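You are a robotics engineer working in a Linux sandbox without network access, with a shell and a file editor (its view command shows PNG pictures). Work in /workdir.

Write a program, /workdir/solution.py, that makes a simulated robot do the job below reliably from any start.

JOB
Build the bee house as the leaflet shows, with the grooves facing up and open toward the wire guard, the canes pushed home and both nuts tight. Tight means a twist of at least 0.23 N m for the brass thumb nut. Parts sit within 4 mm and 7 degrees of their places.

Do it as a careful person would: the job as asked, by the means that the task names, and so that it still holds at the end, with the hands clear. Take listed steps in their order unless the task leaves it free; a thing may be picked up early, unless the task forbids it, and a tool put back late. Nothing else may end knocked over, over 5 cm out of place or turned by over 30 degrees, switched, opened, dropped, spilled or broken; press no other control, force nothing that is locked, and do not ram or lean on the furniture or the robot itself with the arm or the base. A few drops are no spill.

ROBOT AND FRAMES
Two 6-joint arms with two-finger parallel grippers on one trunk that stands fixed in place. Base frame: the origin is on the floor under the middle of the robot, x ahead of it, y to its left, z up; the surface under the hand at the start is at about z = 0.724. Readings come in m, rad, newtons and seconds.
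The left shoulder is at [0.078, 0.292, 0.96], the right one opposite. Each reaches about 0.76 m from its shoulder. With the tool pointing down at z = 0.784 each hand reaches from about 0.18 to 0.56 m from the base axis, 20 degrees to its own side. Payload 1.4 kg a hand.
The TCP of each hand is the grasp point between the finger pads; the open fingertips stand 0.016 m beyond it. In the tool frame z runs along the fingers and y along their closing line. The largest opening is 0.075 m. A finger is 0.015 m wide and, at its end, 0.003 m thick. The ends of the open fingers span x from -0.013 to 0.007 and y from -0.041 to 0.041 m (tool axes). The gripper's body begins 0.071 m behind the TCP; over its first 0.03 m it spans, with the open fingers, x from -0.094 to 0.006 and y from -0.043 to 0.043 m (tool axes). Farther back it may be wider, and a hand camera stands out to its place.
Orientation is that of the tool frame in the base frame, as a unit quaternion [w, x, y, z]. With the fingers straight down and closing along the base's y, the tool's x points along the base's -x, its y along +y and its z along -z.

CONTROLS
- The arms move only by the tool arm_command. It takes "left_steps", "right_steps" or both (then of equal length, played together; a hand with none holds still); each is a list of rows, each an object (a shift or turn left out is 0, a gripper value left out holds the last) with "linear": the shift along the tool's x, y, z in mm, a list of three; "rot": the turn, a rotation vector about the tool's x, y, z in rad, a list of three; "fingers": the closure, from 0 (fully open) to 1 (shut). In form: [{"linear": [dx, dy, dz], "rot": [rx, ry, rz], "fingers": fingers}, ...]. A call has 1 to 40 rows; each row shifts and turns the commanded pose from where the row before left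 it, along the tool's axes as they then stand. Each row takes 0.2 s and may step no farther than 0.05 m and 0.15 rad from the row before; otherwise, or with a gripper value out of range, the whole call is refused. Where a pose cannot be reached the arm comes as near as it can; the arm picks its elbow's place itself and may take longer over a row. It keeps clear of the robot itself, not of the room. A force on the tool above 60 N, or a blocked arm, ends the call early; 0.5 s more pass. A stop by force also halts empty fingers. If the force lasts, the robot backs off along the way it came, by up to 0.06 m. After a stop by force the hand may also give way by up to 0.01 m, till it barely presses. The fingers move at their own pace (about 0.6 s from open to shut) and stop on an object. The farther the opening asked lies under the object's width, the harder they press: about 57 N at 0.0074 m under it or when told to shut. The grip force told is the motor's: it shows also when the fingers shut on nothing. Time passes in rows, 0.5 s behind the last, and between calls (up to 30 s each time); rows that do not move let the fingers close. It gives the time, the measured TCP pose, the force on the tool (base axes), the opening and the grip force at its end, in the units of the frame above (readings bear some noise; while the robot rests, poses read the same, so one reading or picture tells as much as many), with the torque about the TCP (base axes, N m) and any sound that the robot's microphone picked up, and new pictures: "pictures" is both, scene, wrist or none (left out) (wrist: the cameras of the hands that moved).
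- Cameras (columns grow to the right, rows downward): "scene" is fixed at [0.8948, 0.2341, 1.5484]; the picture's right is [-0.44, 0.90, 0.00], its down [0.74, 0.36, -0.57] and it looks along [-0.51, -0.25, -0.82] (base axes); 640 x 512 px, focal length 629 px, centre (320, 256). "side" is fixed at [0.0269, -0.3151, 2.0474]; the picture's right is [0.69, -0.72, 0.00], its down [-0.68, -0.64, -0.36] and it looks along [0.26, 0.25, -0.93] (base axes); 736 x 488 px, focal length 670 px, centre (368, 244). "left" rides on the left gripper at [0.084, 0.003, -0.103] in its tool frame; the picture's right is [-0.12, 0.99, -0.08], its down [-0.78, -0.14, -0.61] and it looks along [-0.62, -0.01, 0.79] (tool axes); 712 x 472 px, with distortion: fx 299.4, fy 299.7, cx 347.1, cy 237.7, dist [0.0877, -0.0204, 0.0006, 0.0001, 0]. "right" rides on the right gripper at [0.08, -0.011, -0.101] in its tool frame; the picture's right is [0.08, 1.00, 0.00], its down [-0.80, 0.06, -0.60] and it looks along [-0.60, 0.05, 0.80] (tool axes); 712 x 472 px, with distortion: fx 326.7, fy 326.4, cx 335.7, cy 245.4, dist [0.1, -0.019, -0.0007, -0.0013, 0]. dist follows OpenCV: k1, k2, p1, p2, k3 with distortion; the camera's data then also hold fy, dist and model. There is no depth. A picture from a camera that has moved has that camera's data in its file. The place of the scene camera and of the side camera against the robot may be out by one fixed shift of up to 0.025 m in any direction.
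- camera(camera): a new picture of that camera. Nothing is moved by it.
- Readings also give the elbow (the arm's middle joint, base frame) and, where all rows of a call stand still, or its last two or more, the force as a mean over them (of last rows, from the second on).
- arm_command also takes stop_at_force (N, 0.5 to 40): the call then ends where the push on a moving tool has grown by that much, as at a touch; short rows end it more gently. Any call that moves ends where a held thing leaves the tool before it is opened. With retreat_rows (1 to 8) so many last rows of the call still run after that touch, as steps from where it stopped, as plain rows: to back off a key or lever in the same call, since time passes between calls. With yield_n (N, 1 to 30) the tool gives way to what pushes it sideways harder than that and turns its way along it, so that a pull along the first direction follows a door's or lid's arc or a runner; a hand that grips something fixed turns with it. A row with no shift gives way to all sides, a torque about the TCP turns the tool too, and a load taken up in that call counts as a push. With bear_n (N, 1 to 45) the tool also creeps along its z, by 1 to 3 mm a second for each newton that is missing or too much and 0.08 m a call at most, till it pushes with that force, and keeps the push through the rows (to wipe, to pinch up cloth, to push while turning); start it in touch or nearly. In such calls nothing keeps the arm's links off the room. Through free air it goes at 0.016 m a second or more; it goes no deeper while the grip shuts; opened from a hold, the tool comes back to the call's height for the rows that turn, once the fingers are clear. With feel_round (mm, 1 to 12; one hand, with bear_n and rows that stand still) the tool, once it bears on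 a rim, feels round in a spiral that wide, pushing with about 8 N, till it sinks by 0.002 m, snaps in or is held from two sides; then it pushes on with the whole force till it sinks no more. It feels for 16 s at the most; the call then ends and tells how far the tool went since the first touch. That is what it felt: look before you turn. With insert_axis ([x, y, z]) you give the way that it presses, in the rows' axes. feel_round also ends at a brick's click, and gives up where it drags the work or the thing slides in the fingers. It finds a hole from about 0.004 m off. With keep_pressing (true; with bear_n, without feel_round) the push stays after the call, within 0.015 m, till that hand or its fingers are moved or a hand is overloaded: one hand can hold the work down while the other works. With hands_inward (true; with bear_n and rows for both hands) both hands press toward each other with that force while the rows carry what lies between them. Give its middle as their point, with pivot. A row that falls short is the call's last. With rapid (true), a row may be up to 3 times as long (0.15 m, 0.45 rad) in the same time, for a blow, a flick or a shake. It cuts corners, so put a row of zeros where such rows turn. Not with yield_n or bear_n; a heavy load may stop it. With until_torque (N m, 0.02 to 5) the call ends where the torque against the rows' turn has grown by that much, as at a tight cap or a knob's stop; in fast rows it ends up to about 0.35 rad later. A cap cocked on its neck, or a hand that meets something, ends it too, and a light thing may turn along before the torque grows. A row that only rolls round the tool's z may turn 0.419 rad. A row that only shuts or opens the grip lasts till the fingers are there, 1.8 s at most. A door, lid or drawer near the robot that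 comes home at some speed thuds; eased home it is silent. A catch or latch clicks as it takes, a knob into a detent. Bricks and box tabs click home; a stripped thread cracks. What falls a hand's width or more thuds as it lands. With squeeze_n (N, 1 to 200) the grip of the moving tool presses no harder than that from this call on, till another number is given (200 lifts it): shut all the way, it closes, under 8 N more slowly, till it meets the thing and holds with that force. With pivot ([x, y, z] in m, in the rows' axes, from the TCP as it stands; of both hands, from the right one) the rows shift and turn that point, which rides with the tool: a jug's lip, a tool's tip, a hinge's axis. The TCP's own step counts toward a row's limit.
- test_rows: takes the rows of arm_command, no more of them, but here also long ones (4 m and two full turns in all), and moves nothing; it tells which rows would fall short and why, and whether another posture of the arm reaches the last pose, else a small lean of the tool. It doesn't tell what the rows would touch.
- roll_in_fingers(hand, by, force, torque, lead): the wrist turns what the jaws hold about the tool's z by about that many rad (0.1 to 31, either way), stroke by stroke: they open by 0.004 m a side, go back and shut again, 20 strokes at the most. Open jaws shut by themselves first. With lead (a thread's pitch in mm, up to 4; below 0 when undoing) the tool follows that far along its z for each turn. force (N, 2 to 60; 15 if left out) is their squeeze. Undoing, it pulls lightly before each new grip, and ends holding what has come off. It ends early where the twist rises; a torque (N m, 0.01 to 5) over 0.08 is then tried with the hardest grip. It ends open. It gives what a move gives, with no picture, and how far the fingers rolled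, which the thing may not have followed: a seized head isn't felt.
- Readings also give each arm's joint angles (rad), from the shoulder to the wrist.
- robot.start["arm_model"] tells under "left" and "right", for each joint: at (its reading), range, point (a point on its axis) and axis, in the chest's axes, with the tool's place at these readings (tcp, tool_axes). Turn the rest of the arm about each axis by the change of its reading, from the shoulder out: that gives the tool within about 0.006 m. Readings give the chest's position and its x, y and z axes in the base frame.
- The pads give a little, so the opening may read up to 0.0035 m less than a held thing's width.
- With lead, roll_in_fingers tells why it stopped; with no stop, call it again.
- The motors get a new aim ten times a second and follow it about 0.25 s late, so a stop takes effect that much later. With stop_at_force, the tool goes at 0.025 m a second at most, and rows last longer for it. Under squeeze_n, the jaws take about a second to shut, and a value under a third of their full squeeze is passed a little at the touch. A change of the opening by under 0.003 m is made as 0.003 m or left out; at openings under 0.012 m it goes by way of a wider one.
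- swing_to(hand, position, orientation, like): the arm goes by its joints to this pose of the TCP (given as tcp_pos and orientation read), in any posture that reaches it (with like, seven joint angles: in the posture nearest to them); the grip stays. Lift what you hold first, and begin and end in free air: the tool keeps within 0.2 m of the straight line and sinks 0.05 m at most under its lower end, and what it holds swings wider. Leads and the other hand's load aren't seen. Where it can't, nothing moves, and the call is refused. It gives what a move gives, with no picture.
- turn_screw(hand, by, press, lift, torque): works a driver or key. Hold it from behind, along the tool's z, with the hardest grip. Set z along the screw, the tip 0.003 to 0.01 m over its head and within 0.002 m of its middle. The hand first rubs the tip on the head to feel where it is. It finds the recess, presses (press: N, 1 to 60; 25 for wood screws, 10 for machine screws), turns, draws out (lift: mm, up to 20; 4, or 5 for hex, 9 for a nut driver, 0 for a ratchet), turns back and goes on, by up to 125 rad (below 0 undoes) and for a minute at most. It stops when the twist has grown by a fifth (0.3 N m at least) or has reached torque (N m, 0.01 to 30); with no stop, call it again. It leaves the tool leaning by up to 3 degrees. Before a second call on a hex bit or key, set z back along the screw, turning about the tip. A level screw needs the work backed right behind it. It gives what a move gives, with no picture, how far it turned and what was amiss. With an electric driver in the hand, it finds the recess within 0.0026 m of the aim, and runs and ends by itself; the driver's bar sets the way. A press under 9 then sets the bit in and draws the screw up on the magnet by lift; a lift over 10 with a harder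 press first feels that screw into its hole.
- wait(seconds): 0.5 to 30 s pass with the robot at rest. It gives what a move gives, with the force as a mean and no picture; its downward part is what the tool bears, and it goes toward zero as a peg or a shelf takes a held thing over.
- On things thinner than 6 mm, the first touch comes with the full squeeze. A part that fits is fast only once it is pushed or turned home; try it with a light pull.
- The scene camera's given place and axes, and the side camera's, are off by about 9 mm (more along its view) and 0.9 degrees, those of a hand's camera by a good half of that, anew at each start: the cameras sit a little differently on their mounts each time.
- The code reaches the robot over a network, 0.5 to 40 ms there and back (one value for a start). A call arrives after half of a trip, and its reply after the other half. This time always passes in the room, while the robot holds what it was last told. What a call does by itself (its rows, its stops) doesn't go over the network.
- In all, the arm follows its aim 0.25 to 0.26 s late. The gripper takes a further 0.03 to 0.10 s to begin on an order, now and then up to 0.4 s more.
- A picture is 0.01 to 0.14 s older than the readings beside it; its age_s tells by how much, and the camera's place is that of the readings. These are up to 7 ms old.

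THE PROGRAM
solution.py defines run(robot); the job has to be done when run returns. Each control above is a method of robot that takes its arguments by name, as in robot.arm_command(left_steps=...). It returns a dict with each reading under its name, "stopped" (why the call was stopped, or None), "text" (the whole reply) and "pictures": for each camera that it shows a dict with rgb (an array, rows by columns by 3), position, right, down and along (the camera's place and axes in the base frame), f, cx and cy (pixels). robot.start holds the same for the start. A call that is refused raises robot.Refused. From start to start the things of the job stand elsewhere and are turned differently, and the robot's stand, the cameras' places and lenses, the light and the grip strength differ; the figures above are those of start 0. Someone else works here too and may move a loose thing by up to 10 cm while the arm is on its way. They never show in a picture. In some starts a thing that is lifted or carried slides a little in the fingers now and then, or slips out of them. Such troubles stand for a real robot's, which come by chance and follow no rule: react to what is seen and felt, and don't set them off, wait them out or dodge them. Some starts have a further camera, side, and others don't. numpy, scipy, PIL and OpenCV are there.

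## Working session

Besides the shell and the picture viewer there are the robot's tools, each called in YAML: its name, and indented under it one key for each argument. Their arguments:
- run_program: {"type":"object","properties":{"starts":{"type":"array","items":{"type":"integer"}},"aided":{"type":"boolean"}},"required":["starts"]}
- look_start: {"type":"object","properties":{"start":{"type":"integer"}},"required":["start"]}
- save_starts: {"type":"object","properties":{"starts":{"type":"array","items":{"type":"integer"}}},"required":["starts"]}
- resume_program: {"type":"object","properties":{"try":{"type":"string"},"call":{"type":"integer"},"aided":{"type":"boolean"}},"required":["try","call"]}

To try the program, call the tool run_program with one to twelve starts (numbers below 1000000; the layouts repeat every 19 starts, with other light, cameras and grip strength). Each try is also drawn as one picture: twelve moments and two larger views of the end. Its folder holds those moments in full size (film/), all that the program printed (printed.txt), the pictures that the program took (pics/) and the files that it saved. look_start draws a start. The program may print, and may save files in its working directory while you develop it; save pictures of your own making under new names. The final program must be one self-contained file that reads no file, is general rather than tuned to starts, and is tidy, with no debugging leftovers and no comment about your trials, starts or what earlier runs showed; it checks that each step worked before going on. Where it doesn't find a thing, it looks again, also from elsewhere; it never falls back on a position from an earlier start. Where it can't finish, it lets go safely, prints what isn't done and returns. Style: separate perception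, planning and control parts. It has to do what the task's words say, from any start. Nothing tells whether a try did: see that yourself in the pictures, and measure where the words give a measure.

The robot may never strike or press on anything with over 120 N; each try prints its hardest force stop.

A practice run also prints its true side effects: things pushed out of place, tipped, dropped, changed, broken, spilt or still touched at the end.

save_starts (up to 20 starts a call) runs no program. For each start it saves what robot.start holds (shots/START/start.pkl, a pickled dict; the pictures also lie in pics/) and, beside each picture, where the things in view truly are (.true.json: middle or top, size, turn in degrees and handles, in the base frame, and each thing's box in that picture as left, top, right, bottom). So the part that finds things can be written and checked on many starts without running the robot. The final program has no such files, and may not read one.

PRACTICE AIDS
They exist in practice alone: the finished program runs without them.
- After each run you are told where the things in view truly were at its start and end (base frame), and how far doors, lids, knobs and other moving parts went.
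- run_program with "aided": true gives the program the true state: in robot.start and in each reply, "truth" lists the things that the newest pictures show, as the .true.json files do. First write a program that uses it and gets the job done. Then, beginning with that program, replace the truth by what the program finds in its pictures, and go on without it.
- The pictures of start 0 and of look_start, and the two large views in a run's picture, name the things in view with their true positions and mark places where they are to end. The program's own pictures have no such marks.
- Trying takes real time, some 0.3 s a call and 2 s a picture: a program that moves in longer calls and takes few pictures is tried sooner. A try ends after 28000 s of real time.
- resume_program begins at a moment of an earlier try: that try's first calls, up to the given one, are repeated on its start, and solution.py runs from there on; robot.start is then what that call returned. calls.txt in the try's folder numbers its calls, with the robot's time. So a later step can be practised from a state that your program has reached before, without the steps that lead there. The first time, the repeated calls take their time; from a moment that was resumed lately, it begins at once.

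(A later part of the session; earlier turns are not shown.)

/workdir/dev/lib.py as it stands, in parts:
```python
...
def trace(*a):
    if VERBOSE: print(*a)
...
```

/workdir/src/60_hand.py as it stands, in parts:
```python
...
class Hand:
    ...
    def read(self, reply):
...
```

run_program:
  starts: [0,2,3,5]

```text
start 0: the program ran to its end; ended at 120 s after 34 calls; force stops 0; side effects: none; picture: runs/043_start0/film.png
truly, at the start (base frame, m): bee house floor middle [0.5, -0.059, 0.787], turned -98.0 degrees; pale nest tray middle [0.316, 0.156, 0.732], turned 76.0 degrees; pale nest tray middle [0.327, -0.199, 0.732], turned -89.0 degrees; pale nest tray middle [0.289, -0.282, 0.732], turned 76.0 degrees; dark nest tray middle [0.363, 0.223, 0.732], turned 82.0 degrees; dark nest tray middle [0.293, -0.372, 0.732], turned -112.0 degrees; dark nest tray middle [0.315, -0.006, 0.732], turned 48.0 degrees; cane block middle [0.321, -0.112, 0.736], turned 90.0 degrees; cane block middle [0.325, 0.085, 0.736], turned -110.0 degrees; bamboo cane middle [0.534, 0.351, 0.736], turned -93.0 degrees; bamboo cane middle [0.532, 0.321, 0.736], turned -93.0 degrees; bamboo cane middle [0.53, 0.288, 0.736], turned -93.0 degrees; bamboo cane middle [0.528, 0.256, 0.736], turned -93.0 degrees; short wall middle [0.496, -0.196, 0.775], turned -3.0 degrees; long wall middle [0.491, -0.28, 0.775], turned -3.0 degrees; short wall middle [0.493, -0.252, 0.775], turned -3.0 degrees
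truly, at the end (base frame, m): bee house floor middle [0.5, -0.059, 0.787], turned -98.0 degrees; pale nest tray middle [0.316, 0.156, 0.732], turned 76.0 degrees; pale nest tray middle [0.509, -0.025, 0.758], turned -99.0 degrees; pale nest tray middle [0.289, -0.282, 0.732], turned 76.0 degrees; dark nest tray middle [0.363, 0.223, 0.732], turned 82.0 degrees; dark nest tray middle [0.293, -0.372, 0.732], turned -112.0 degrees; dark nest tray middle [0.499, -0.093, 0.758], turned -98.0 degrees; cane block middle [0.321, -0.112, 0.736], turned 90.0 degrees; cane block middle [0.325, 0.085, 0.736], turned -110.0 degrees; bamboo cane middle [0.534, 0.351, 0.736], turned -93.0 degrees; bamboo cane middle [0.532, 0.321, 0.736], turned -93.0 degrees; bamboo cane middle [0.53, 0.288, 0.736], turned -93.0 degrees; bamboo cane middle [0.528, 0.256, 0.736], turned -93.0 degrees; short wall middle [0.496, -0.196, 0.775], turned -3.0 degrees; long wall middle [0.491, -0.28, 0.775], turned -3.0 degrees; short wall middle [0.493, -0.252, 0.775], turned -3.0 degrees
Stopped because no free way for the right hand. Not done: fitting a pale tray, fitting a dark tray, fitting a cane block, fitting a cane, fitting a short wall, fitting a long wall, fitting a wire guard, fitting a roof, fitting a nut, tightening the nuts.
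real 186 in calls 116 calls 35

start 2: the program ran to its end; ended at 422 s after 147 calls; force stops 0; side effects: none; picture: runs/043_start2/film.png
truly, at the start (base frame, m): bee house floor middle [0.516, 0.009, 0.782], turned -80.0 degrees; pale nest tray middle [0.346, -0.227, 0.727], turned 95.0 degrees; pale nest tray middle [0.349, -0.127, 0.727], turned -167.0 degrees; pale nest tray middle [0.318, 0.066, 0.727], turned 104.0 degrees; dark nest tray middle [0.336, 0.239, 0.727], turned -116.0 degrees; dark nest tray middle [0.381, -0.301, 0.727], turned 96.0 degrees; dark nest tray middle [0.311, 0.346, 0.727], turned 106.0 degrees; cane block middle [0.37, 0.149, 0.731], turned -93.0 degrees; cane block middle [0.321, -0.027, 0.731], turned -101.0 degrees; bamboo cane middle [0.49, 0.431, 0.731], turned -85.0 degrees; bamboo cane middle [0.493, 0.401, 0.731], turned -85.0 degrees; bamboo cane middle [0.496, 0.367, 0.731], turned -85.0 degrees; bamboo cane middle [0.499, 0.335, 0.731], turned -85.0 degrees; short wall middle [0.537, -0.116, 0.77], turned 5.0 degrees; long wall middle [0.539, -0.144, 0.77], turned 5.0 degrees; short wall middle [0.542, -0.172, 0.77], turned 5.0 degrees
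truly, at the end (base frame, m): bee house floor middle [0.516, 0.009, 0.782], turned -80.0 degrees; pale nest tray middle [0.513, 0.044, 0.769], turned -80.0 degrees; pale nest tray middle [0.513, 0.044, 0.753], turned -80.0 degrees; pale nest tray middle [0.514, 0.044, 0.785], turned -80.0 degrees; dark nest tray middle [0.525, -0.025, 0.753], turned -80.0 degrees; dark nest tray middle [0.525, -0.024, 0.785], turned -80.0 degrees; dark nest tray middle [0.525, -0.024, 0.769], turned -79.0 degrees; cane block middle [0.513, 0.043, 0.805], turned -80.0 degrees; cane block middle [0.321, -0.027, 0.731], turned -101.0 degrees; bamboo cane middle [0.49, 0.431, 0.731], turned -85.0 degrees; bamboo cane middle [0.493, 0.401, 0.731], turned -85.0 degrees; bamboo cane middle [0.496, 0.367, 0.731], turned -85.0 degrees; bamboo cane middle [0.499, 0.335, 0.731], turned -85.0 degrees; short wall middle [0.537, -0.116, 0.77], turned 5.0 degrees; long wall middle [0.539, -0.144, 0.77], turned 5.0 degrees; short wall middle [0.542, -0.172, 0.77], turned 5.0 degrees
Stopped because the bores of the cane block are not to be seen. Not done: fitting a cane block, fitting a cane, fitting a short wall, fitting a long wall, fitting a wire guard, fitting a roof, fitting a nut, tightening the nuts.
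real 519 in calls 430 calls 148

start 3: the program ran to its end; ended at 1102 s after 373 calls; force stops 0; side effects: none; picture: runs/043_start3/film.png
truly, at the start (base frame, m): bee house floor middle [0.468, -0.051, 0.788], turned -102.0 degrees; pale nest tray middle [0.29, 0.017, 0.733], turned -105.0 degrees; pale nest tray middle [0.263, -0.381, 0.733], turned 35.0 degrees; pale nest tray middle [0.272, 0.133, 0.733], turned -127.0 degrees; dark nest tray middle [0.322, 0.234, 0.733], turned 146.0 degrees; dark nest tray middle [0.273, -0.195, 0.733], turned 106.0 degrees; dark nest tray middle [0.247, -0.282, 0.733], turned -106.0 degrees; cane block middle [0.282, 0.388, 0.737], turned -102.0 degrees; cane block middle [0.241, -0.082, 0.737], turned 21.0 degrees; bamboo cane middle [0.475, 0.379, 0.737], turned -91.0 degrees; bamboo cane middle [0.474, 0.349, 0.737], turned -91.0 degrees; bamboo cane middle [0.473, 0.315, 0.737], turned -91.0 degrees; bamboo cane middle [0.461, 0.268, 0.737], turned -92.0 degrees; short wall middle [0.457, -0.17, 0.776], turned -1.0 degrees; long wall middle [0.455, -0.254, 0.776], turned -1.0 degrees; short wall middle [0.455, -0.226, 0.776], turned -1.0 degrees
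truly, at the end (base frame, m): bee house floor middle [0.428, 0.022, 0.788], turned -94.0 degrees; pale nest tray middle [0.435, 0.057, 0.759], turned -94.0 degrees; pale nest tray middle [0.435, 0.056, 0.791], turned -95.0 degrees; pale nest tray middle [0.435, 0.056, 0.775], turned -95.0 degrees; dark nest tray middle [0.43, -0.013, 0.759], turned -93.0 degrees; dark nest tray middle [0.43, -0.013, 0.791], turned -93.0 degrees; dark nest tray middle [0.43, -0.013, 0.775], turned -93.0 degrees; cane block middle [0.435, 0.056, 0.811], turned -96.0 degrees; cane block middle [0.43, -0.013, 0.811], turned -93.0 degrees; bamboo cane middle [0.425, 0.045, 0.811], turned 84.0 degrees; bamboo cane middle [0.428, 0.069, 0.811], turned -95.0 degrees; short wall middle [0.437, 0.091, 0.782], turned -4.0 degrees; long wall middle [0.455, -0.254, 0.776], turned -1.0 degrees; short wall middle [0.427, -0.047, 0.782], turned -4.0 degrees; wire guard middle [0.41, -0.111, 0.729], turned -2.0 degrees; short wall middle [0.432, 0.022, 0.782], turned -4.0 degrees
Stopped because the wire guard can neither be fitted nor put down. Not done: fitting a long wall, fitting a wire guard, fitting a roof, fitting a nut, tightening the nuts.
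real 2589 in calls 2451 calls 374

start 5: the program ran to its end; ended at 502 s after 170 calls; force stops 0; side effects: bee cane is still touched; picture: runs/043_start5/film.png
truly, at the start (base frame, m): bee house floor middle [0.431, -0.012, 0.778], turned 13.0 degrees; pale nest tray middle [0.282, -0.048, 0.723], turned 114.0 degrees; pale nest tray middle [0.241, -0.338, 0.723], turned 0.0 degrees; pale nest tray middle [0.225, 0.132, 0.723], turned -87.0 degrees; dark nest tray middle [0.229, 0.346, 0.723], turned -41.0 degrees; dark nest tray middle [0.261, -0.166, 0.723], turned 89.0 degrees; dark nest tray middle [0.384, -0.275, 0.723], turned -83.0 degrees; cane block middle [0.265, 0.062, 0.727], turned -95.0 degrees; cane block middle [0.228, 0.206, 0.727], turned -71.0 degrees; bamboo cane middle [0.414, 0.436, 0.727], turned -86.0 degrees; bamboo cane middle [0.416, 0.406, 0.727], turned -86.0 degrees; bamboo cane middle [0.425, 0.373, 0.727], turned -85.0 degrees; bamboo cane middle [0.421, 0.34, 0.727], turned -86.0 degrees; short wall middle [0.449, -0.112, 0.766], turned 4.0 degrees; long wall middle [0.451, -0.14, 0.766], turned 4.0 degrees; short wall middle [0.453, -0.168, 0.766], turned 4.0 degrees
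truly, at the end (base frame, m): bee house floor middle [0.392, -0.021, 0.778], turned -85.0 degrees; pale nest tray middle [0.393, 0.013, 0.765], turned -86.0 degrees; pale nest tray middle [0.393, 0.013, 0.749], turned -86.0 degrees; pale nest tray middle [0.393, 0.013, 0.781], turned -86.0 degrees; dark nest tray middle [0.399, -0.056, 0.781], turned -85.0 degrees; dark nest tray middle [0.398, -0.056, 0.749], turned -85.0 degrees; dark nest tray middle [0.399, -0.056, 0.765], turned -85.0 degrees; cane block middle [0.392, 0.013, 0.801], turned -85.0 degrees; cane block middle [0.399, -0.055, 0.801], turned -85.0 degrees; bamboo cane middle [0.414, 0.436, 0.727], turned -86.0 degrees; bamboo cane middle [0.416, 0.406, 0.727], turned -86.0 degrees; bamboo cane middle [0.425, 0.373, 0.727], turned -85.0 degrees; bamboo cane middle [0.294, -0.033, 0.784], turned -93.0 degrees; short wall middle [0.449, -0.112, 0.766], turned 4.0 degrees; long wall middle [0.451, -0.14, 0.766], turned 4.0 degrees; short wall middle [0.453, -0.168, 0.766], turned 4.0 degrees
Stopped because the cane can neither be fitted nor put down. Not done: fitting a cane, fitting a short wall, fitting a long wall, fitting a wire guard, fitting a roof, fitting a nut, tightening the nuts.
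real 814 in calls 696 calls 171
```

```bash
cd /workdir && cat > sm <<'E'
#!/usr/bin/env python3
# compact summary of traces: sm RUNPREFIX
import sys,glob,re
for d in sorted(glob.glob(f'/workdir/runs/{sys.argv[1]}*')):
    out=[];L=open(d+'/trace.txt').read().split('\n');turns=0
    for i,l in enumerate(L):
        w=l.split()
        if len(w)<2: continue
        if w[1]=='PLAN':
            s=[k for k,x in enumerate(w) if x in('left','right')][0];c=float(w[s+1])
            out.append(f"| {w[0]}:{''.join(x[0] for x in w[2:s]).upper()}{w[s][0]}"+(f'({c:.0f})' if c>5 else ''))
        elif w[1]=='fed':
            if w[2]=='0': out.append('f1')
            else: out[-1]='f'+str(int(w[2])+1)
        elif w[1]=='pushed': out.append('P')
        elif w[1]=='stroke': out.append(f'| {w[0]}:drag')
        elif w[1]=='slide': out.append('slide')
        elif w[1]=='nut': turns+=1
        elif w[1]=='turned' and w[2]=='True' and 'turned' not in L[i+1]: out.append(f'{w[0]}:N{turns}={w[4]}');turns=0
        elif w[1]=='SETBACK': out.append('\n   !!'+l.replace('SETBACK ',''))
        elif w[1]=='Traceback': out.append('\n'+'\n'.join(L[i:]));break
    print(d.split('/')[-1],' '.join(out))
E
chmod +x sm; ./sm 043
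```

```text
043_start0 | 8:DTr f1 f1 | 20:PTr f1 f1 | 32:DTr 
   !!33 no free way for the right hand | 33:DTr(5) 
   !!33 no free way for the right hand | 33:DTr(5) 
   !!33 no free way for the right hand | 33:DTr(7) 
   !!33 no free way for the right hand | 33:DTr 
   !!33 no free way for the right hand | 33:DTr(6) 
   !!33 no free way for the right hand | 33:DTr(5) 
   !!33 no free way for the right hand | 33:DTr(7) 
   !!33 no free way for the right hand
043_start2 | 8:PTl 
   !!12 the pale tray has been moved | 12:PTl f1 f1 P | 27:DTl f1 f1 | 39:PTr(9) | 48:PTl f1 f1 | 61:DTl(9) | 69:DTr f1 f1 | 82:PTr(9) | 90:PTl f1 f1 | 103:DTr(9) | 111:DTr f1 f1 | 124:CBl f1 f1 | 137:CBr 
   !!138 the bores of the cane block are not to be seen | 138:CBr 
   !!139 the bores of the cane block are not to be seen | 139:CBr 
   !!140 the bores of the cane block are not to be seen | 140:CBr(5) 
   !!141 the bores of the cane block are not to be seen | 141:CBr(6) 
   !!142 the bores of the cane block are not to be seen | 142:CBr(6) 
   !!143 the bores of the cane block are not to be seen | 143:CBr 
   !!144 the bores of the cane block are not to be seen | 144:CBr(5) 
   !!145 the bores of the cane block are not to be seen
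043_start3 | 8:DTl(8) | 16:DTr f1 f1 | 29:PTr(10) f1 f1 | 41:PTr(9) | 49:PTl f1 f1 | 62:DTr(9) | 71:DTr f2 f1 | 87:PTr(10) | 95:PTl f1 f1 | 108:DTr(11) | 117:DTr f1 f1 | 129:CBr f1 f1 | 141:CBl(8) 
   !!142 the bores of the cane block are not to be seen | 142:CBl(8) | 143:CBl(8) | 152:CBl f1 f1 | 164:drag | 170:Cl f1 P | 183:Cl f1 P | 197:Cl f1 P | 212:Cl f1 P | 227:drag | 234:SWr f1 | 246:SWr f1 | 257:SWr f1 | 268:WGr f7 
   !!307 the wire guard does not go in f7 
   !!349 the wire guard does not go in 
   !!349 the wire guard can neither be fitted nor put down 
   !!349 the wire guard can neither be fitted nor put down 
   !!349 the wire guard can neither be fitted nor put down 
   !!349 the wire guard can neither be fitted nor put down 
   !!349 the wire guard can neither be fitted nor put down 
   !!349 the wire guard can neither be fitted nor put down
043_start5 | 8:PTr f2 f1 | 24:DTr f2 f1 | 40:PTl f1 f1 | 53:DTr f1 f1 | 66:DTl(10) | 74:DTl f2 f1 | 91:PTl(10) | 99:PTl f1 f1 | 111:CBr f3 f1 | 131:CBl(9) | 139:CBl f1 f1 | 152:drag | 161:Cl 
   !!169 the floor has been moved 
   !!169 the cane can neither be fitted nor put down 
   !!169 the cane can neither be fitted nor put down 
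   !!169 the cane can neither be fitted nor put down 
   !!169 the cane can neither be fitted nor put down 
   !!169 the cane can neither be fitted nor put down 
   !!169 the cane can neither be fitted nor put down 
   !!169 the cane can neither be fitted nor put down
```

```bash
cd /workdir && ls && wc -l src/* && cat src/70*
```

```text
__pycache__
anchor.py
dev
fitkin.py
mk
ov
pics
py
runs
sfm.py
shots
sm
solution.py
src
start0
tmp
tools.py
tr
   219 src/10_geometry.py
   298 src/20_shapes.py
   294 src/30_perception.py
   138 src/35_calibration.py
   195 src/40_room.py
   441 src/50_planning.py
   105 src/60_hand.py
   434 src/70_job.py
  2124 total


# =============================================================================
# Control: the job
# =============================================================================

SURVEY = {
    "left": [(290, 130, 930, 0, -15), (400, 150, 930, -10, 5), (290, 330, 930, 0, -20), (300, 250, 930, 55, 5),
             (440, 340, 930, 0, 0), (400, 330, 920, -60, 15), (300, 360, 930, -10, 20), (500, 300, 930, 0, 15)],
    "right": [(250, -240, 950, -50, 10), (250, -245, 930, 0, -12), (380, -170, 930, -10, 0), (330, -170, 920, 60, 10),
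              (290, -70, 930, 0, -15), (400, -70, 930, 10, 10), (350, -100, 920, -45, 20), (300, -170, 930, 0, 20)],
}


def survey(robot, hands):
    """Views of the whole table from both hands."""
    views = [hand.view for hand in hands]
    for places in zip(*(SURVEY[hand.side] for hand in hands)):
        rows = [hand.rows(hand.paced(hand.joints_for(straight(hand.pose, pose(*place) @ DOWN)), 230))
                for hand, place in zip(hands, places)]
        count = max(map(len, rows)) + 1
        reply = robot.arm_command(pictures="wrist", **{
            hand.side + "_steps": some + [{"linear": [0, 0, 0]}] * (count - len(some)) for hand, some in zip(hands, rows)})
        for hand in hands:
            hand.read(reply)
            views.append(View(hand.picture, hand.arm, hand.joints, hand.width))
    return views


class Builder:
    """Carries out the steps with both hands, looking before and after each."""

    PATIENCE, TIGHT = 7, 0.36

    def __init__(self, robot):
        self.robot = robot
        self.hands = [Hand(robot, side) for side in ("left", "right")]
        self.room = Room(survey(robot, self.hands))
        self.planner = Planner(self.room, self.hands)
        self.steps = leaflet_steps()

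    @property
    def floor(self):
        return self.room.all(FLOOR)[0]

    def look(self, hands, doubts):
        """Corrects the hands, their loads and the parts in view by a picture from each hand."""
        for hand in hands:
            picture = hand.picture or self.robot.camera(camera=hand.side)["pictures"][hand.side]
            hand.view = View(picture, hand.arm, hand.joints, hand.width, self.planner.other(hand).solids)
            hand.drift, hand.picture = np.eye(4), None
            if hand.held:
                hand.held.attach(hand.view)
        fit = self.room.observe([hand.view for hand in hands], doubts)
        for hand in hands:
            hand.drift = twist(untwist(hand.view.pose @ inverse(hand.arm.tool(hand.joints) @ hand.arm.mount())))
            if hand.held:
                hand.held.attach(hand)
        trace_look(self, hands, doubts, fit)
        return fit

    def travel(self, hand, tool, width=None, picture=False):
        """Takes a hand to a pose by a free way; the other hand makes room if it has to."""
        other = self.planner.other(hand)
        way = self.planner.route(hand, tool, width or hand.width)
        near = gaps(arm_solids(hand.arm, hand.arm.joints(tool), tool, OPEN, hand.load)[None], other.solids, 30.0)[0] < 30
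        if (way is None or near) and tool is not self.planner.homes[hand]:
            self.park(other)
            way = self.planner.route(hand, tool, width or hand.width)
        if way is None:
            raise Setback(f"no free way for the {hand.side} hand")
        hand.fly(way, width, picture=picture)

    def park(self, hand):
        if norm((hand.pose - self.planner.homes[hand])[:3, 3]) > 20:
            self.travel(hand, self.planner.homes[hand])

    def watch(self, hand, point, parts, skip=0, height=70):
        """Brings a hand's camera to where it sees these parts; tells whether there is such a place."""
        for tool in self.planner.viewpoints(hand, point, parts, height)[skip:skip + 3]:
            if norm((tool - hand.pose)[:3, 3]) < 30 and np.trace(tool[:3, :3].T @ hand.pose[:3, :3]) > 2.95:
                return True
            if self.planner.route(hand, tool, hand.width) is not None:
                self.travel(hand, tool, None if hand.held else OPEN, picture=True)
                return True
        return False

    def search(self, shape, near=(400, 0)):
        """Looks for one more part of a shape: from three sides round a place, then all over the table."""
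        places = np.array(list(itertools.product((250, 450, 650), range(-480, 480, 190))))
        places = sorted(places[self.planner.inland(places) > -120], key=lambda place: norm(place - near))
        views = []
        for number, place in enumerate(np.array([near] * 3 + places)):
            ghosts = [Part(shape, pose(*place + offset, self.room.table)) for offset in itertools.product((-70, 0, 70), repeat=2)]
            for hand in sorted(self.hands, key=lambda hand: norm(hand.arm.base[:2] - place)):
                if not hand.held and self.watch(hand, ghosts[4].middle, ghosts, skip=6 * number * (number < 3), height=160):
                    self.look([hand], {})
                    views.append(hand.view)
                    for part in self.room.detect(shape, views[-3:], 1, place - 140, place + 140):
                        self.room.resolve([part], views[-3:])
                        return part
                    break
        raise Setback(f"no {shape.name} is to be seen")

    def find_again(self, part):
        """Searches for a part that is not where it was; what it carries has gone with it."""
        family, clutter = self.room.family(part), self.room.clutter
        self.room.parts = [other for other in self.room.parts if other not in family]
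        self.room.clutter = np.concatenate([clutter, solids_of(family)])
        found = self.search(assembly(part, family), part.middle[:2])
        part.pose, part.direction_proof = found.pose, found.direction_proof
        self.room.parts[-1:], self.room.clutter = family, clutter

    def confirm(self, hand, part):
        """Looks at a resting part; if it is not where it was, it is searched for."""
        doubt = (1, 0.5, 0, 3, 0, 0.5) if part.parent else (15, 2, 0, 0, 0, 1) if part.shape is CANE else NUDGED
        if self.look([hand], {part: doubt}).quality(part) < 0.5:
            self.relocate([hand], part.parent or part)

    def check_house(self, eyes, doubts=()):
        if self.look(eyes, {self.floor: NUDGED, **dict(doubts)}).quality(self.floor, unseen=1.0) < 0.5:
            self.relocate(eyes, self.floor)

    def relocate(self, eyes, part):
        if self.look(eyes, {part: PUSHED}).quality(part) < 0.55:
            self.find_again(part)
            raise Setback(f"the {part.shape.name} has been moved")

    def grip(self, hand, part, grasp):
        """Looks at a part from just above and shuts the fingers on it."""
        grasps, before = GRASPS[part.shape], part.pose
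        self.travel(hand, shift(z=42) @ part.pose @ grasp, grasps.opening, picture=True)
        self.confirm(hand, part)
        if dot(before[:3, 0], part.pose[:3, 0]) < 0:
            raise Setback(f"the {part.shape.name} lies the other way round")
        tool = part.pose @ grasp
        hand.glide(shift(z=30) @ tool, tool)
        trace("   at grip", (inverse(tool) @ hand.pose)[:3, 3])
        hand.set_width(0)
        trace("   width", hand.width)
        if not grasps.holds(hand.width):
            hand.set_width(grasps.opening)
            hand.glide(shift(z=42) @ tool)
            raise Setback(f"the grasp of the {part.shape.name} failed")

    def pick(self, hand, part, grasp):
        self.grip(hand, part, grasp)
        hand.held = part
        part.attach(hand)
        part.local = shift(y=-part.local[1, 3]) @ part.local
        hand.glide(shift(z=100 if part.shape in WALLS else 35) @ hand.pose, speed=120)

    def let_go(self, hand, parent, width, *way):
        hand.set_width(width)
        hand.held.attach(parent)
        hand.held = None
        hand.glide(*way, speed=140, picture=True)

    def put_down(self, hand, spot):
        part = hand.held
        self.travel(hand, shift(z=35) @ spot @ inverse(part.local), picture=True)
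        self.look([hand], {})
        tool = spot @ inverse(part.local)
        hand.glide(shift(z=25) @ tool, shift(z=-1.5) @ tool)
        self.let_go(hand, None, GRASPS[part.shape].opening, shift(z=42) @ tool)
        part.pose = spot
        self.confirm(hand, part)

    def slide(self, hand, part, touch, move):
        """Slides a flat part over the table with the fingertips."""
        self.travel(hand, shift(z=30) @ part.pose @ touch, 0, picture=True)
        self.confirm(hand, part)
        hand.glide(part.pose @ touch)
        hand.glide(move @ part.pose @ touch, speed=60, force=-6 * Z)
        part.pose = shift(*transform(hand.pose - part.pose @ touch, 16 * Z)[:2]) @ part.pose
        trace("   slid", hand.force, coordinates(part.pose))
        hand.glide(shift(z=40) @ hand.pose)
        hand.set_width(OPEN, picture=True)
        self.relocate([hand], part)
        trace("   slid", coordinates(part.pose))

    def offset(self, part, goal):
        """How far a part is out of its seat along the way, and its miss across it (floor's axes)."""
        miss = (inverse(self.floor.pose) @ part.pose - goal.seat)[:3, 3]
        return miss @ goal.way_out, miss - (miss @ goal.way_out) * goal.way_out

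    def tool_at(self, hand, goal, distance):
        return self.floor.pose @ goal.at(distance) @ inverse(hand.held.local)

    def pass_gate(self, hand, goal, gate, eyes):
        """Takes the held part through a gate; while it is held up, it is drawn back, looked at and tried again."""
        part = hand.held
        on_rod = part.shape not in (CANE, *WALLS)
        for attempt in range(18 if on_rod else 7):
            if attempt == 4:
                self.add_witness(eyes, part)
            way = entry(goal, gate, unit(-part.local[0, :3] * [1, 1, 0]), attempt)
            if (attempt % 3 == 1 if on_rod else attempt) or (attempt == 0 and part.shape in (ROOF, NUT, *WALLS)):
                hand.glide(self.floor.pose @ shift(*7 * goal.way_out) @ way[0] @ inverse(part.local), picture=True)
                self.check_house(eyes)
                trace("   before", coordinates(inverse(self.floor.pose @ shift(*7 * goal.way_out) @ way[0]) @ part.pose))
            tools = self.floor.pose @ way @ inverse(part.local)
            hand.glide(shift(*rotate(self.floor.pose, 4 * goal.way_out)) @ tools[0], tools[0])
            hand.play(hand.joints_for(tools), picture=not on_rod)
            if not on_rod:
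                self.check_house(eyes)
            points = np.outer([-1, 1], X * (ROD_X * (part.shape is not NUT) if on_rod else part.shape.bounds[1, 0]))
            lag = (transform(inverse(self.floor.pose) @ part.pose, points) - transform(way[-1], points)) @ goal.way_out
            trace("   fed", attempt, lag, self.offset(part, goal)[1], hand.force)
            if lag.max() < (6 if part.shape is CANE else 3.5):
                return
            hand.glide(shift(*rotate(self.floor.pose, 8 * goal.way_out)) @ hand.pose)
        raise Setback(f"the {part.shape.name} does not go in")

    def add_witness(self, eyes, part):
        """Lets the other hand look on too, if it can."""
        other = self.planner.other(eyes[0])
        if other not in eyes and self.watch(other, (part.middle + self.floor.middle) / 2, [part, self.floor]):
            eyes.append(other)

    def push_home(self, goal):
        """Pushes a part into its seat with the shut fingers, and looks where it ends."""
        hand, tool = self.planner.push(goal.part, goal)

        def tool_at(distance):
            return self.floor.pose @ goal.at(distance) @ tool

        self.travel(hand, tool_at(goal.gap + 16), 0, picture=True)
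        self.check_house([hand])
        hand.glide(tool_at(-10), speed=45, picture=True)
        goal.part.local = goal.seat
        self.check_house([hand])
        lag = max(transform(hand.pose - tool_at(0), 16 * Z) @ rotate(self.floor.pose, goal.way_out), 0)
        trace("   pushed", transform(hand.pose - tool_at(0), 16 * Z), hand.force)
        goal.part.local = goal.at(lag)
        hand.glide(tool_at(lag + 22), picture=True)
        self.inspect([hand], goal)

    def inspect(self, eyes, goal):
        """Looks where a part sits that has been let go."""
        part = goal.part
        fit = self.look(eyes, {self.floor: NUDGED, part: np.r_[1 + 4 * np.abs(goal.way_out), 1, 3, 1]})
        trace("   placed", fit.quality(part), coordinates(inverse(goal.seat) @ part.local))
        if fit.quality(part, unseen=1.0) < 0.35:
            part.attach(None)
            goal.part = None
            self.find_again(part)
            raise Setback(f"the {part.shape.name} has not stayed in its place")

    def seat(self, goal):
        """Makes sure that a fitted part is home; if it will not go, it counts as loose again."""
        for limit in (2, 2.5, 3):
            if goal.gap > limit:
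                self.push_home(goal)
        if goal.gap > 4:
            goal.part.attach(None)
            goal.part = None
            raise Setback(f"the {goal.shape.name} does not go home")

    def fit(self, hand, goal):
        """Brings the held part into its seat and lets go of it."""
        part = hand.held
        risk = self.planner.fitting(hand, part, goal, inverse(part.local)[None])
        part.local = part.local @ inverse(alike_turns(part.shape)[risk.argmin()])
        self.travel(hand, self.tool_at(hand, goal, goal.clear), picture=True)
        eyes = [hand]
        if part.shape in (ROOF, NUT):
            self.add_witness(eyes, part)
        self.check_house(eyes)
        trace("   hover", coordinates(inverse(self.floor.pose @ goal.at(goal.clear)) @ part.pose), "grasp", coordinates(inverse(part.local) @ DOWN))
        for gate in goal.gates:
            self.pass_gate(hand, goal, gate, eyes)
        distance = self.planner.release_distance(hand, goal) + (4 if part.shape is CANE else -0.5)
        hand.glide(self.tool_at(hand, goal, distance))
        trace("   release", distance, *self.offset(part, goal), hand.force)
        away = shift(z=ROD_TOP + 35 - transform(inverse(self.floor.pose), hand.pose[:3, 3])[2]) @ hand.pose
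        self.let_go(hand, self.floor, GRASPS[part.shape].width + 7, away)
        goal.part, part.local = part, goal.at(distance * (part.shape is CANE))
        self.inspect(eyes, goal)

    def bring_floor_near(self, place):
        """Slides the house toward a work place."""
        for _ in range(6):
            miss = coordinates(self.floor.pose)[[0, 1, 3]] - place
            if norm(miss @ np.linalg.inv(WORK_SPREAD)) < 1.4:
                return
            frames = self.planner.floor_path(place)
            if norm((frames[-1] - frames[0])[:3, 3]) < 15 and dot(frames[-1, :, 0], frames[0, :, 0]) > 0.99:
                return
            hand, grasp, count = self.planner.stroke(frames)
            trace("stroke", hand.side, coordinates(grasp @ DOWN), count)
            self.park(self.planner.other(hand))
            self.grip(hand, self.floor, grasp)
            self.floor.attach(hand)
            try:
                hand.glide(*frames[1:count] @ inverse(self.floor.local), speed=70)
                trace("   dragged", hand.force, coordinates(self.floor.pose))
                hand.set_width(GRASPS[FLOOR].opening)
            finally:
                x, y, _, yaw = coordinates(self.floor.pose)[:4]
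                self.floor.local, self.floor.parent = pose(x, y, frames[0, 2, 3], yaw), None
            hand.glide(shift(z=75) @ hand.pose, picture=True)
            self.relocate([hand], self.floor)
            trace("   floor", coordinates(self.floor.pose))

    def turn(self, hand, tools, firm):
        """Turns a nut by one stroke; tells the largest twist and the last pose that was reached.

        A firm stroke bears down, so that the house stays put, and goes in steps that shorten as the twist rises.
        """
        hand.set_width(0, squeeze_n=200 if firm else 15)
        path, done, twists = hand.pressing(hand.joints_for(tools), -Z * (14 if firm else 3)), 0, [0.0]
        held = GRASPS[NUT].holds(hand.width)
        while held and done < len(path) - 1 and twists[-1] < self.TIGHT and np.sum(np.array(twists) > 0.2) < 7:
            count = len(path) if not firm else 3 if done and twists[-1] < 0.12 else 1
            start, done = done, min(done + count, len(path) - 1)
            hand.play(path[[start, *range(start, done + 1)]])
            twists.append(hand.torque)
            trace("   turned", firm, done, hand.torque, hand.force)
        hand.glide(hand.pose)
        hand.set_width(GRASPS[NUT].width + 11, squeeze_n=200)
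        if not held:
            raise Setback("the grasp of the nut failed")
        return max(twists) * firm, done

    def tighten(self, nut):
        """Runs a nut down with a light grip, then turns it firmly until the wrist feels enough twist."""
        hand, stroke = self.planner.sweep(nut)
        self.park(self.planner.other(hand))
        self.travel(hand, shift(*nut.pose[:3, 3] + 40 * Z) @ stroke[0], GRASPS[NUT].opening, picture=True)
        self.check_house([hand])
        hand.glide(shift(*nut.pose[:3, 3] + 25 * Z) @ stroke[0], shift(*nut.pose[:3, 3]) @ stroke[0], picture=True)
        slips = 0
        for turns in np.arange(0, 12, len(stroke) / 50):
            self.check_house([hand], {nut: ON_THREAD})
            gap, tools = nut.local[2, 3] - WALL_TOP - ROOF.level, shift(*nut.pose[:3, 3]) @ stroke
            trace("  nut", hand.side, len(stroke), gap, (hand.pose - tools[0])[:3, 3], coordinates(self.floor.pose)[[0, 1, 3]])
            largest, done = self.turn(hand, tools, firm=gap < 1.0 or turns > 7.5)
            slips += largest > 0.8 * self.TIGHT
            if largest >= self.TIGHT or slips == 2:
                hand.glide(shift(z=45) @ hand.pose)
                return
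            hand.play(hand.joints_for(tools[done::-1]), picture=True)
        raise Setback("the nut does not get tight")

    def take_next(self, goals):
        """Takes up a part for one of these goals, or first brings it within reach or sight."""
        cost, _, part, hand, grasp = self.planner.choose(goals)
        trace("PLAN", part.shape.name, hand.side, cost, coordinates(part.pose)[[0, 1, 3]], coordinates(grasp @ DOWN)[[0, 3, 4]])
        risk = self.planner.taking(hand, part, part.pose, grasp[None])[0] if cost < np.inf else cost
        if risk > 7 and part.shape in (PALE_TRAY, DARK_TRAY, BLOCK, ROOF):
            effort, slider, touch, move = self.planner.slide(part)
            if effort < risk:
                trace("slide", risk, effort, slider.side, move[:2, 3], coordinates(part.pose @ touch @ DOWN))
                self.slide(slider, part, touch, move)
                return
        if cost == np.inf:
            raise Setback(f"the {part.shape.name} is out of reach")
        if part.shape is BLOCK and part.direction_proof < 6:
            self.watch(hand, part.middle, [Part(BLOCK_ENDS, part.pose)], skip=3 * self.planner.setbacks)
            self.confirm(hand, part)
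            if part.direction_proof < 6:
                raise Setback("the bores of the cane block are not to be seen")
        else:
            self.pick(hand, part, grasp)

    def advance(self, goals):
        """Reaches one of these goals and takes it off the list."""
        for _ in range(12):
            for goal in goals:
                if goal.part:
                    self.seat(goal)
                    return goals.remove(goal)
            hand = next((hand for hand in self.hands if hand.held), None)
            if not hand:
                self.take_next(goals)
                continue
            goal, spot = self.planner.destination(hand, goals)
            if spot is None:
                self.fit(hand, goal)
            else:
                self.put_down(hand, spot)
        raise Setback(f"no grasp suits the {goals[0].shape.name}")

    def take_stock(self):
        """Searches for what has slipped out of a hand or has not been seen yet."""
        for hand in self.hands:
            if hand.held and not GRASPS[hand.held.shape].holds(hand.width):
                part, hand.held = hand.held, None
                part.attach(None)
                self.find_again(part)
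        while missing := self.room.missing():
            self.search(missing[0])

    def persist(self, task, *arguments):
        """Carries out a task, trying it again after a setback."""
        for self.planner.setbacks in range(self.PATIENCE + 1):
            save(self)
            self.take_stock()
            try:
                return task(*arguments)
            except (Setback, self.robot.Refused) as setback:
                trace("SETBACK", setback)
                if self.planner.setbacks == self.PATIENCE:
                    raise Setback(setback) from None

    def build(self):
        for goals in filter(None, self.steps):
            if goals[0].shape in WORK_PLACES:
                self.persist(self.bring_floor_near, WORK_PLACES[goals[0].shape])
            while goals:
                self.persist(self.advance, goals)
        nuts = self.room.all(NUT)
        for nut in nuts + nuts[:1]:
            self.persist(self.tighten, nut)

    def withdraw(self):
        """Sets down what the hands still hold and takes them clear."""
        for hand in self.hands:
            with contextlib.suppress(Setback):
                if hand.held:
                    self.put_down(hand, self.planner.resting_place(hand))
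                self.park(hand)


def run(robot):
    builder = Builder(robot)
    try:
        builder.build()
        print("The bee house is built and both nuts are tight.")
    except Setback as setback:
        left = [f"fitting a {goal.shape.name}" for goals in builder.steps for goal in goals] + ["tightening the nuts"]
        print(f"Stopped because {setback}. Not done: {', '.join(dict.fromkeys(left))}.")
    builder.withdraw()
```

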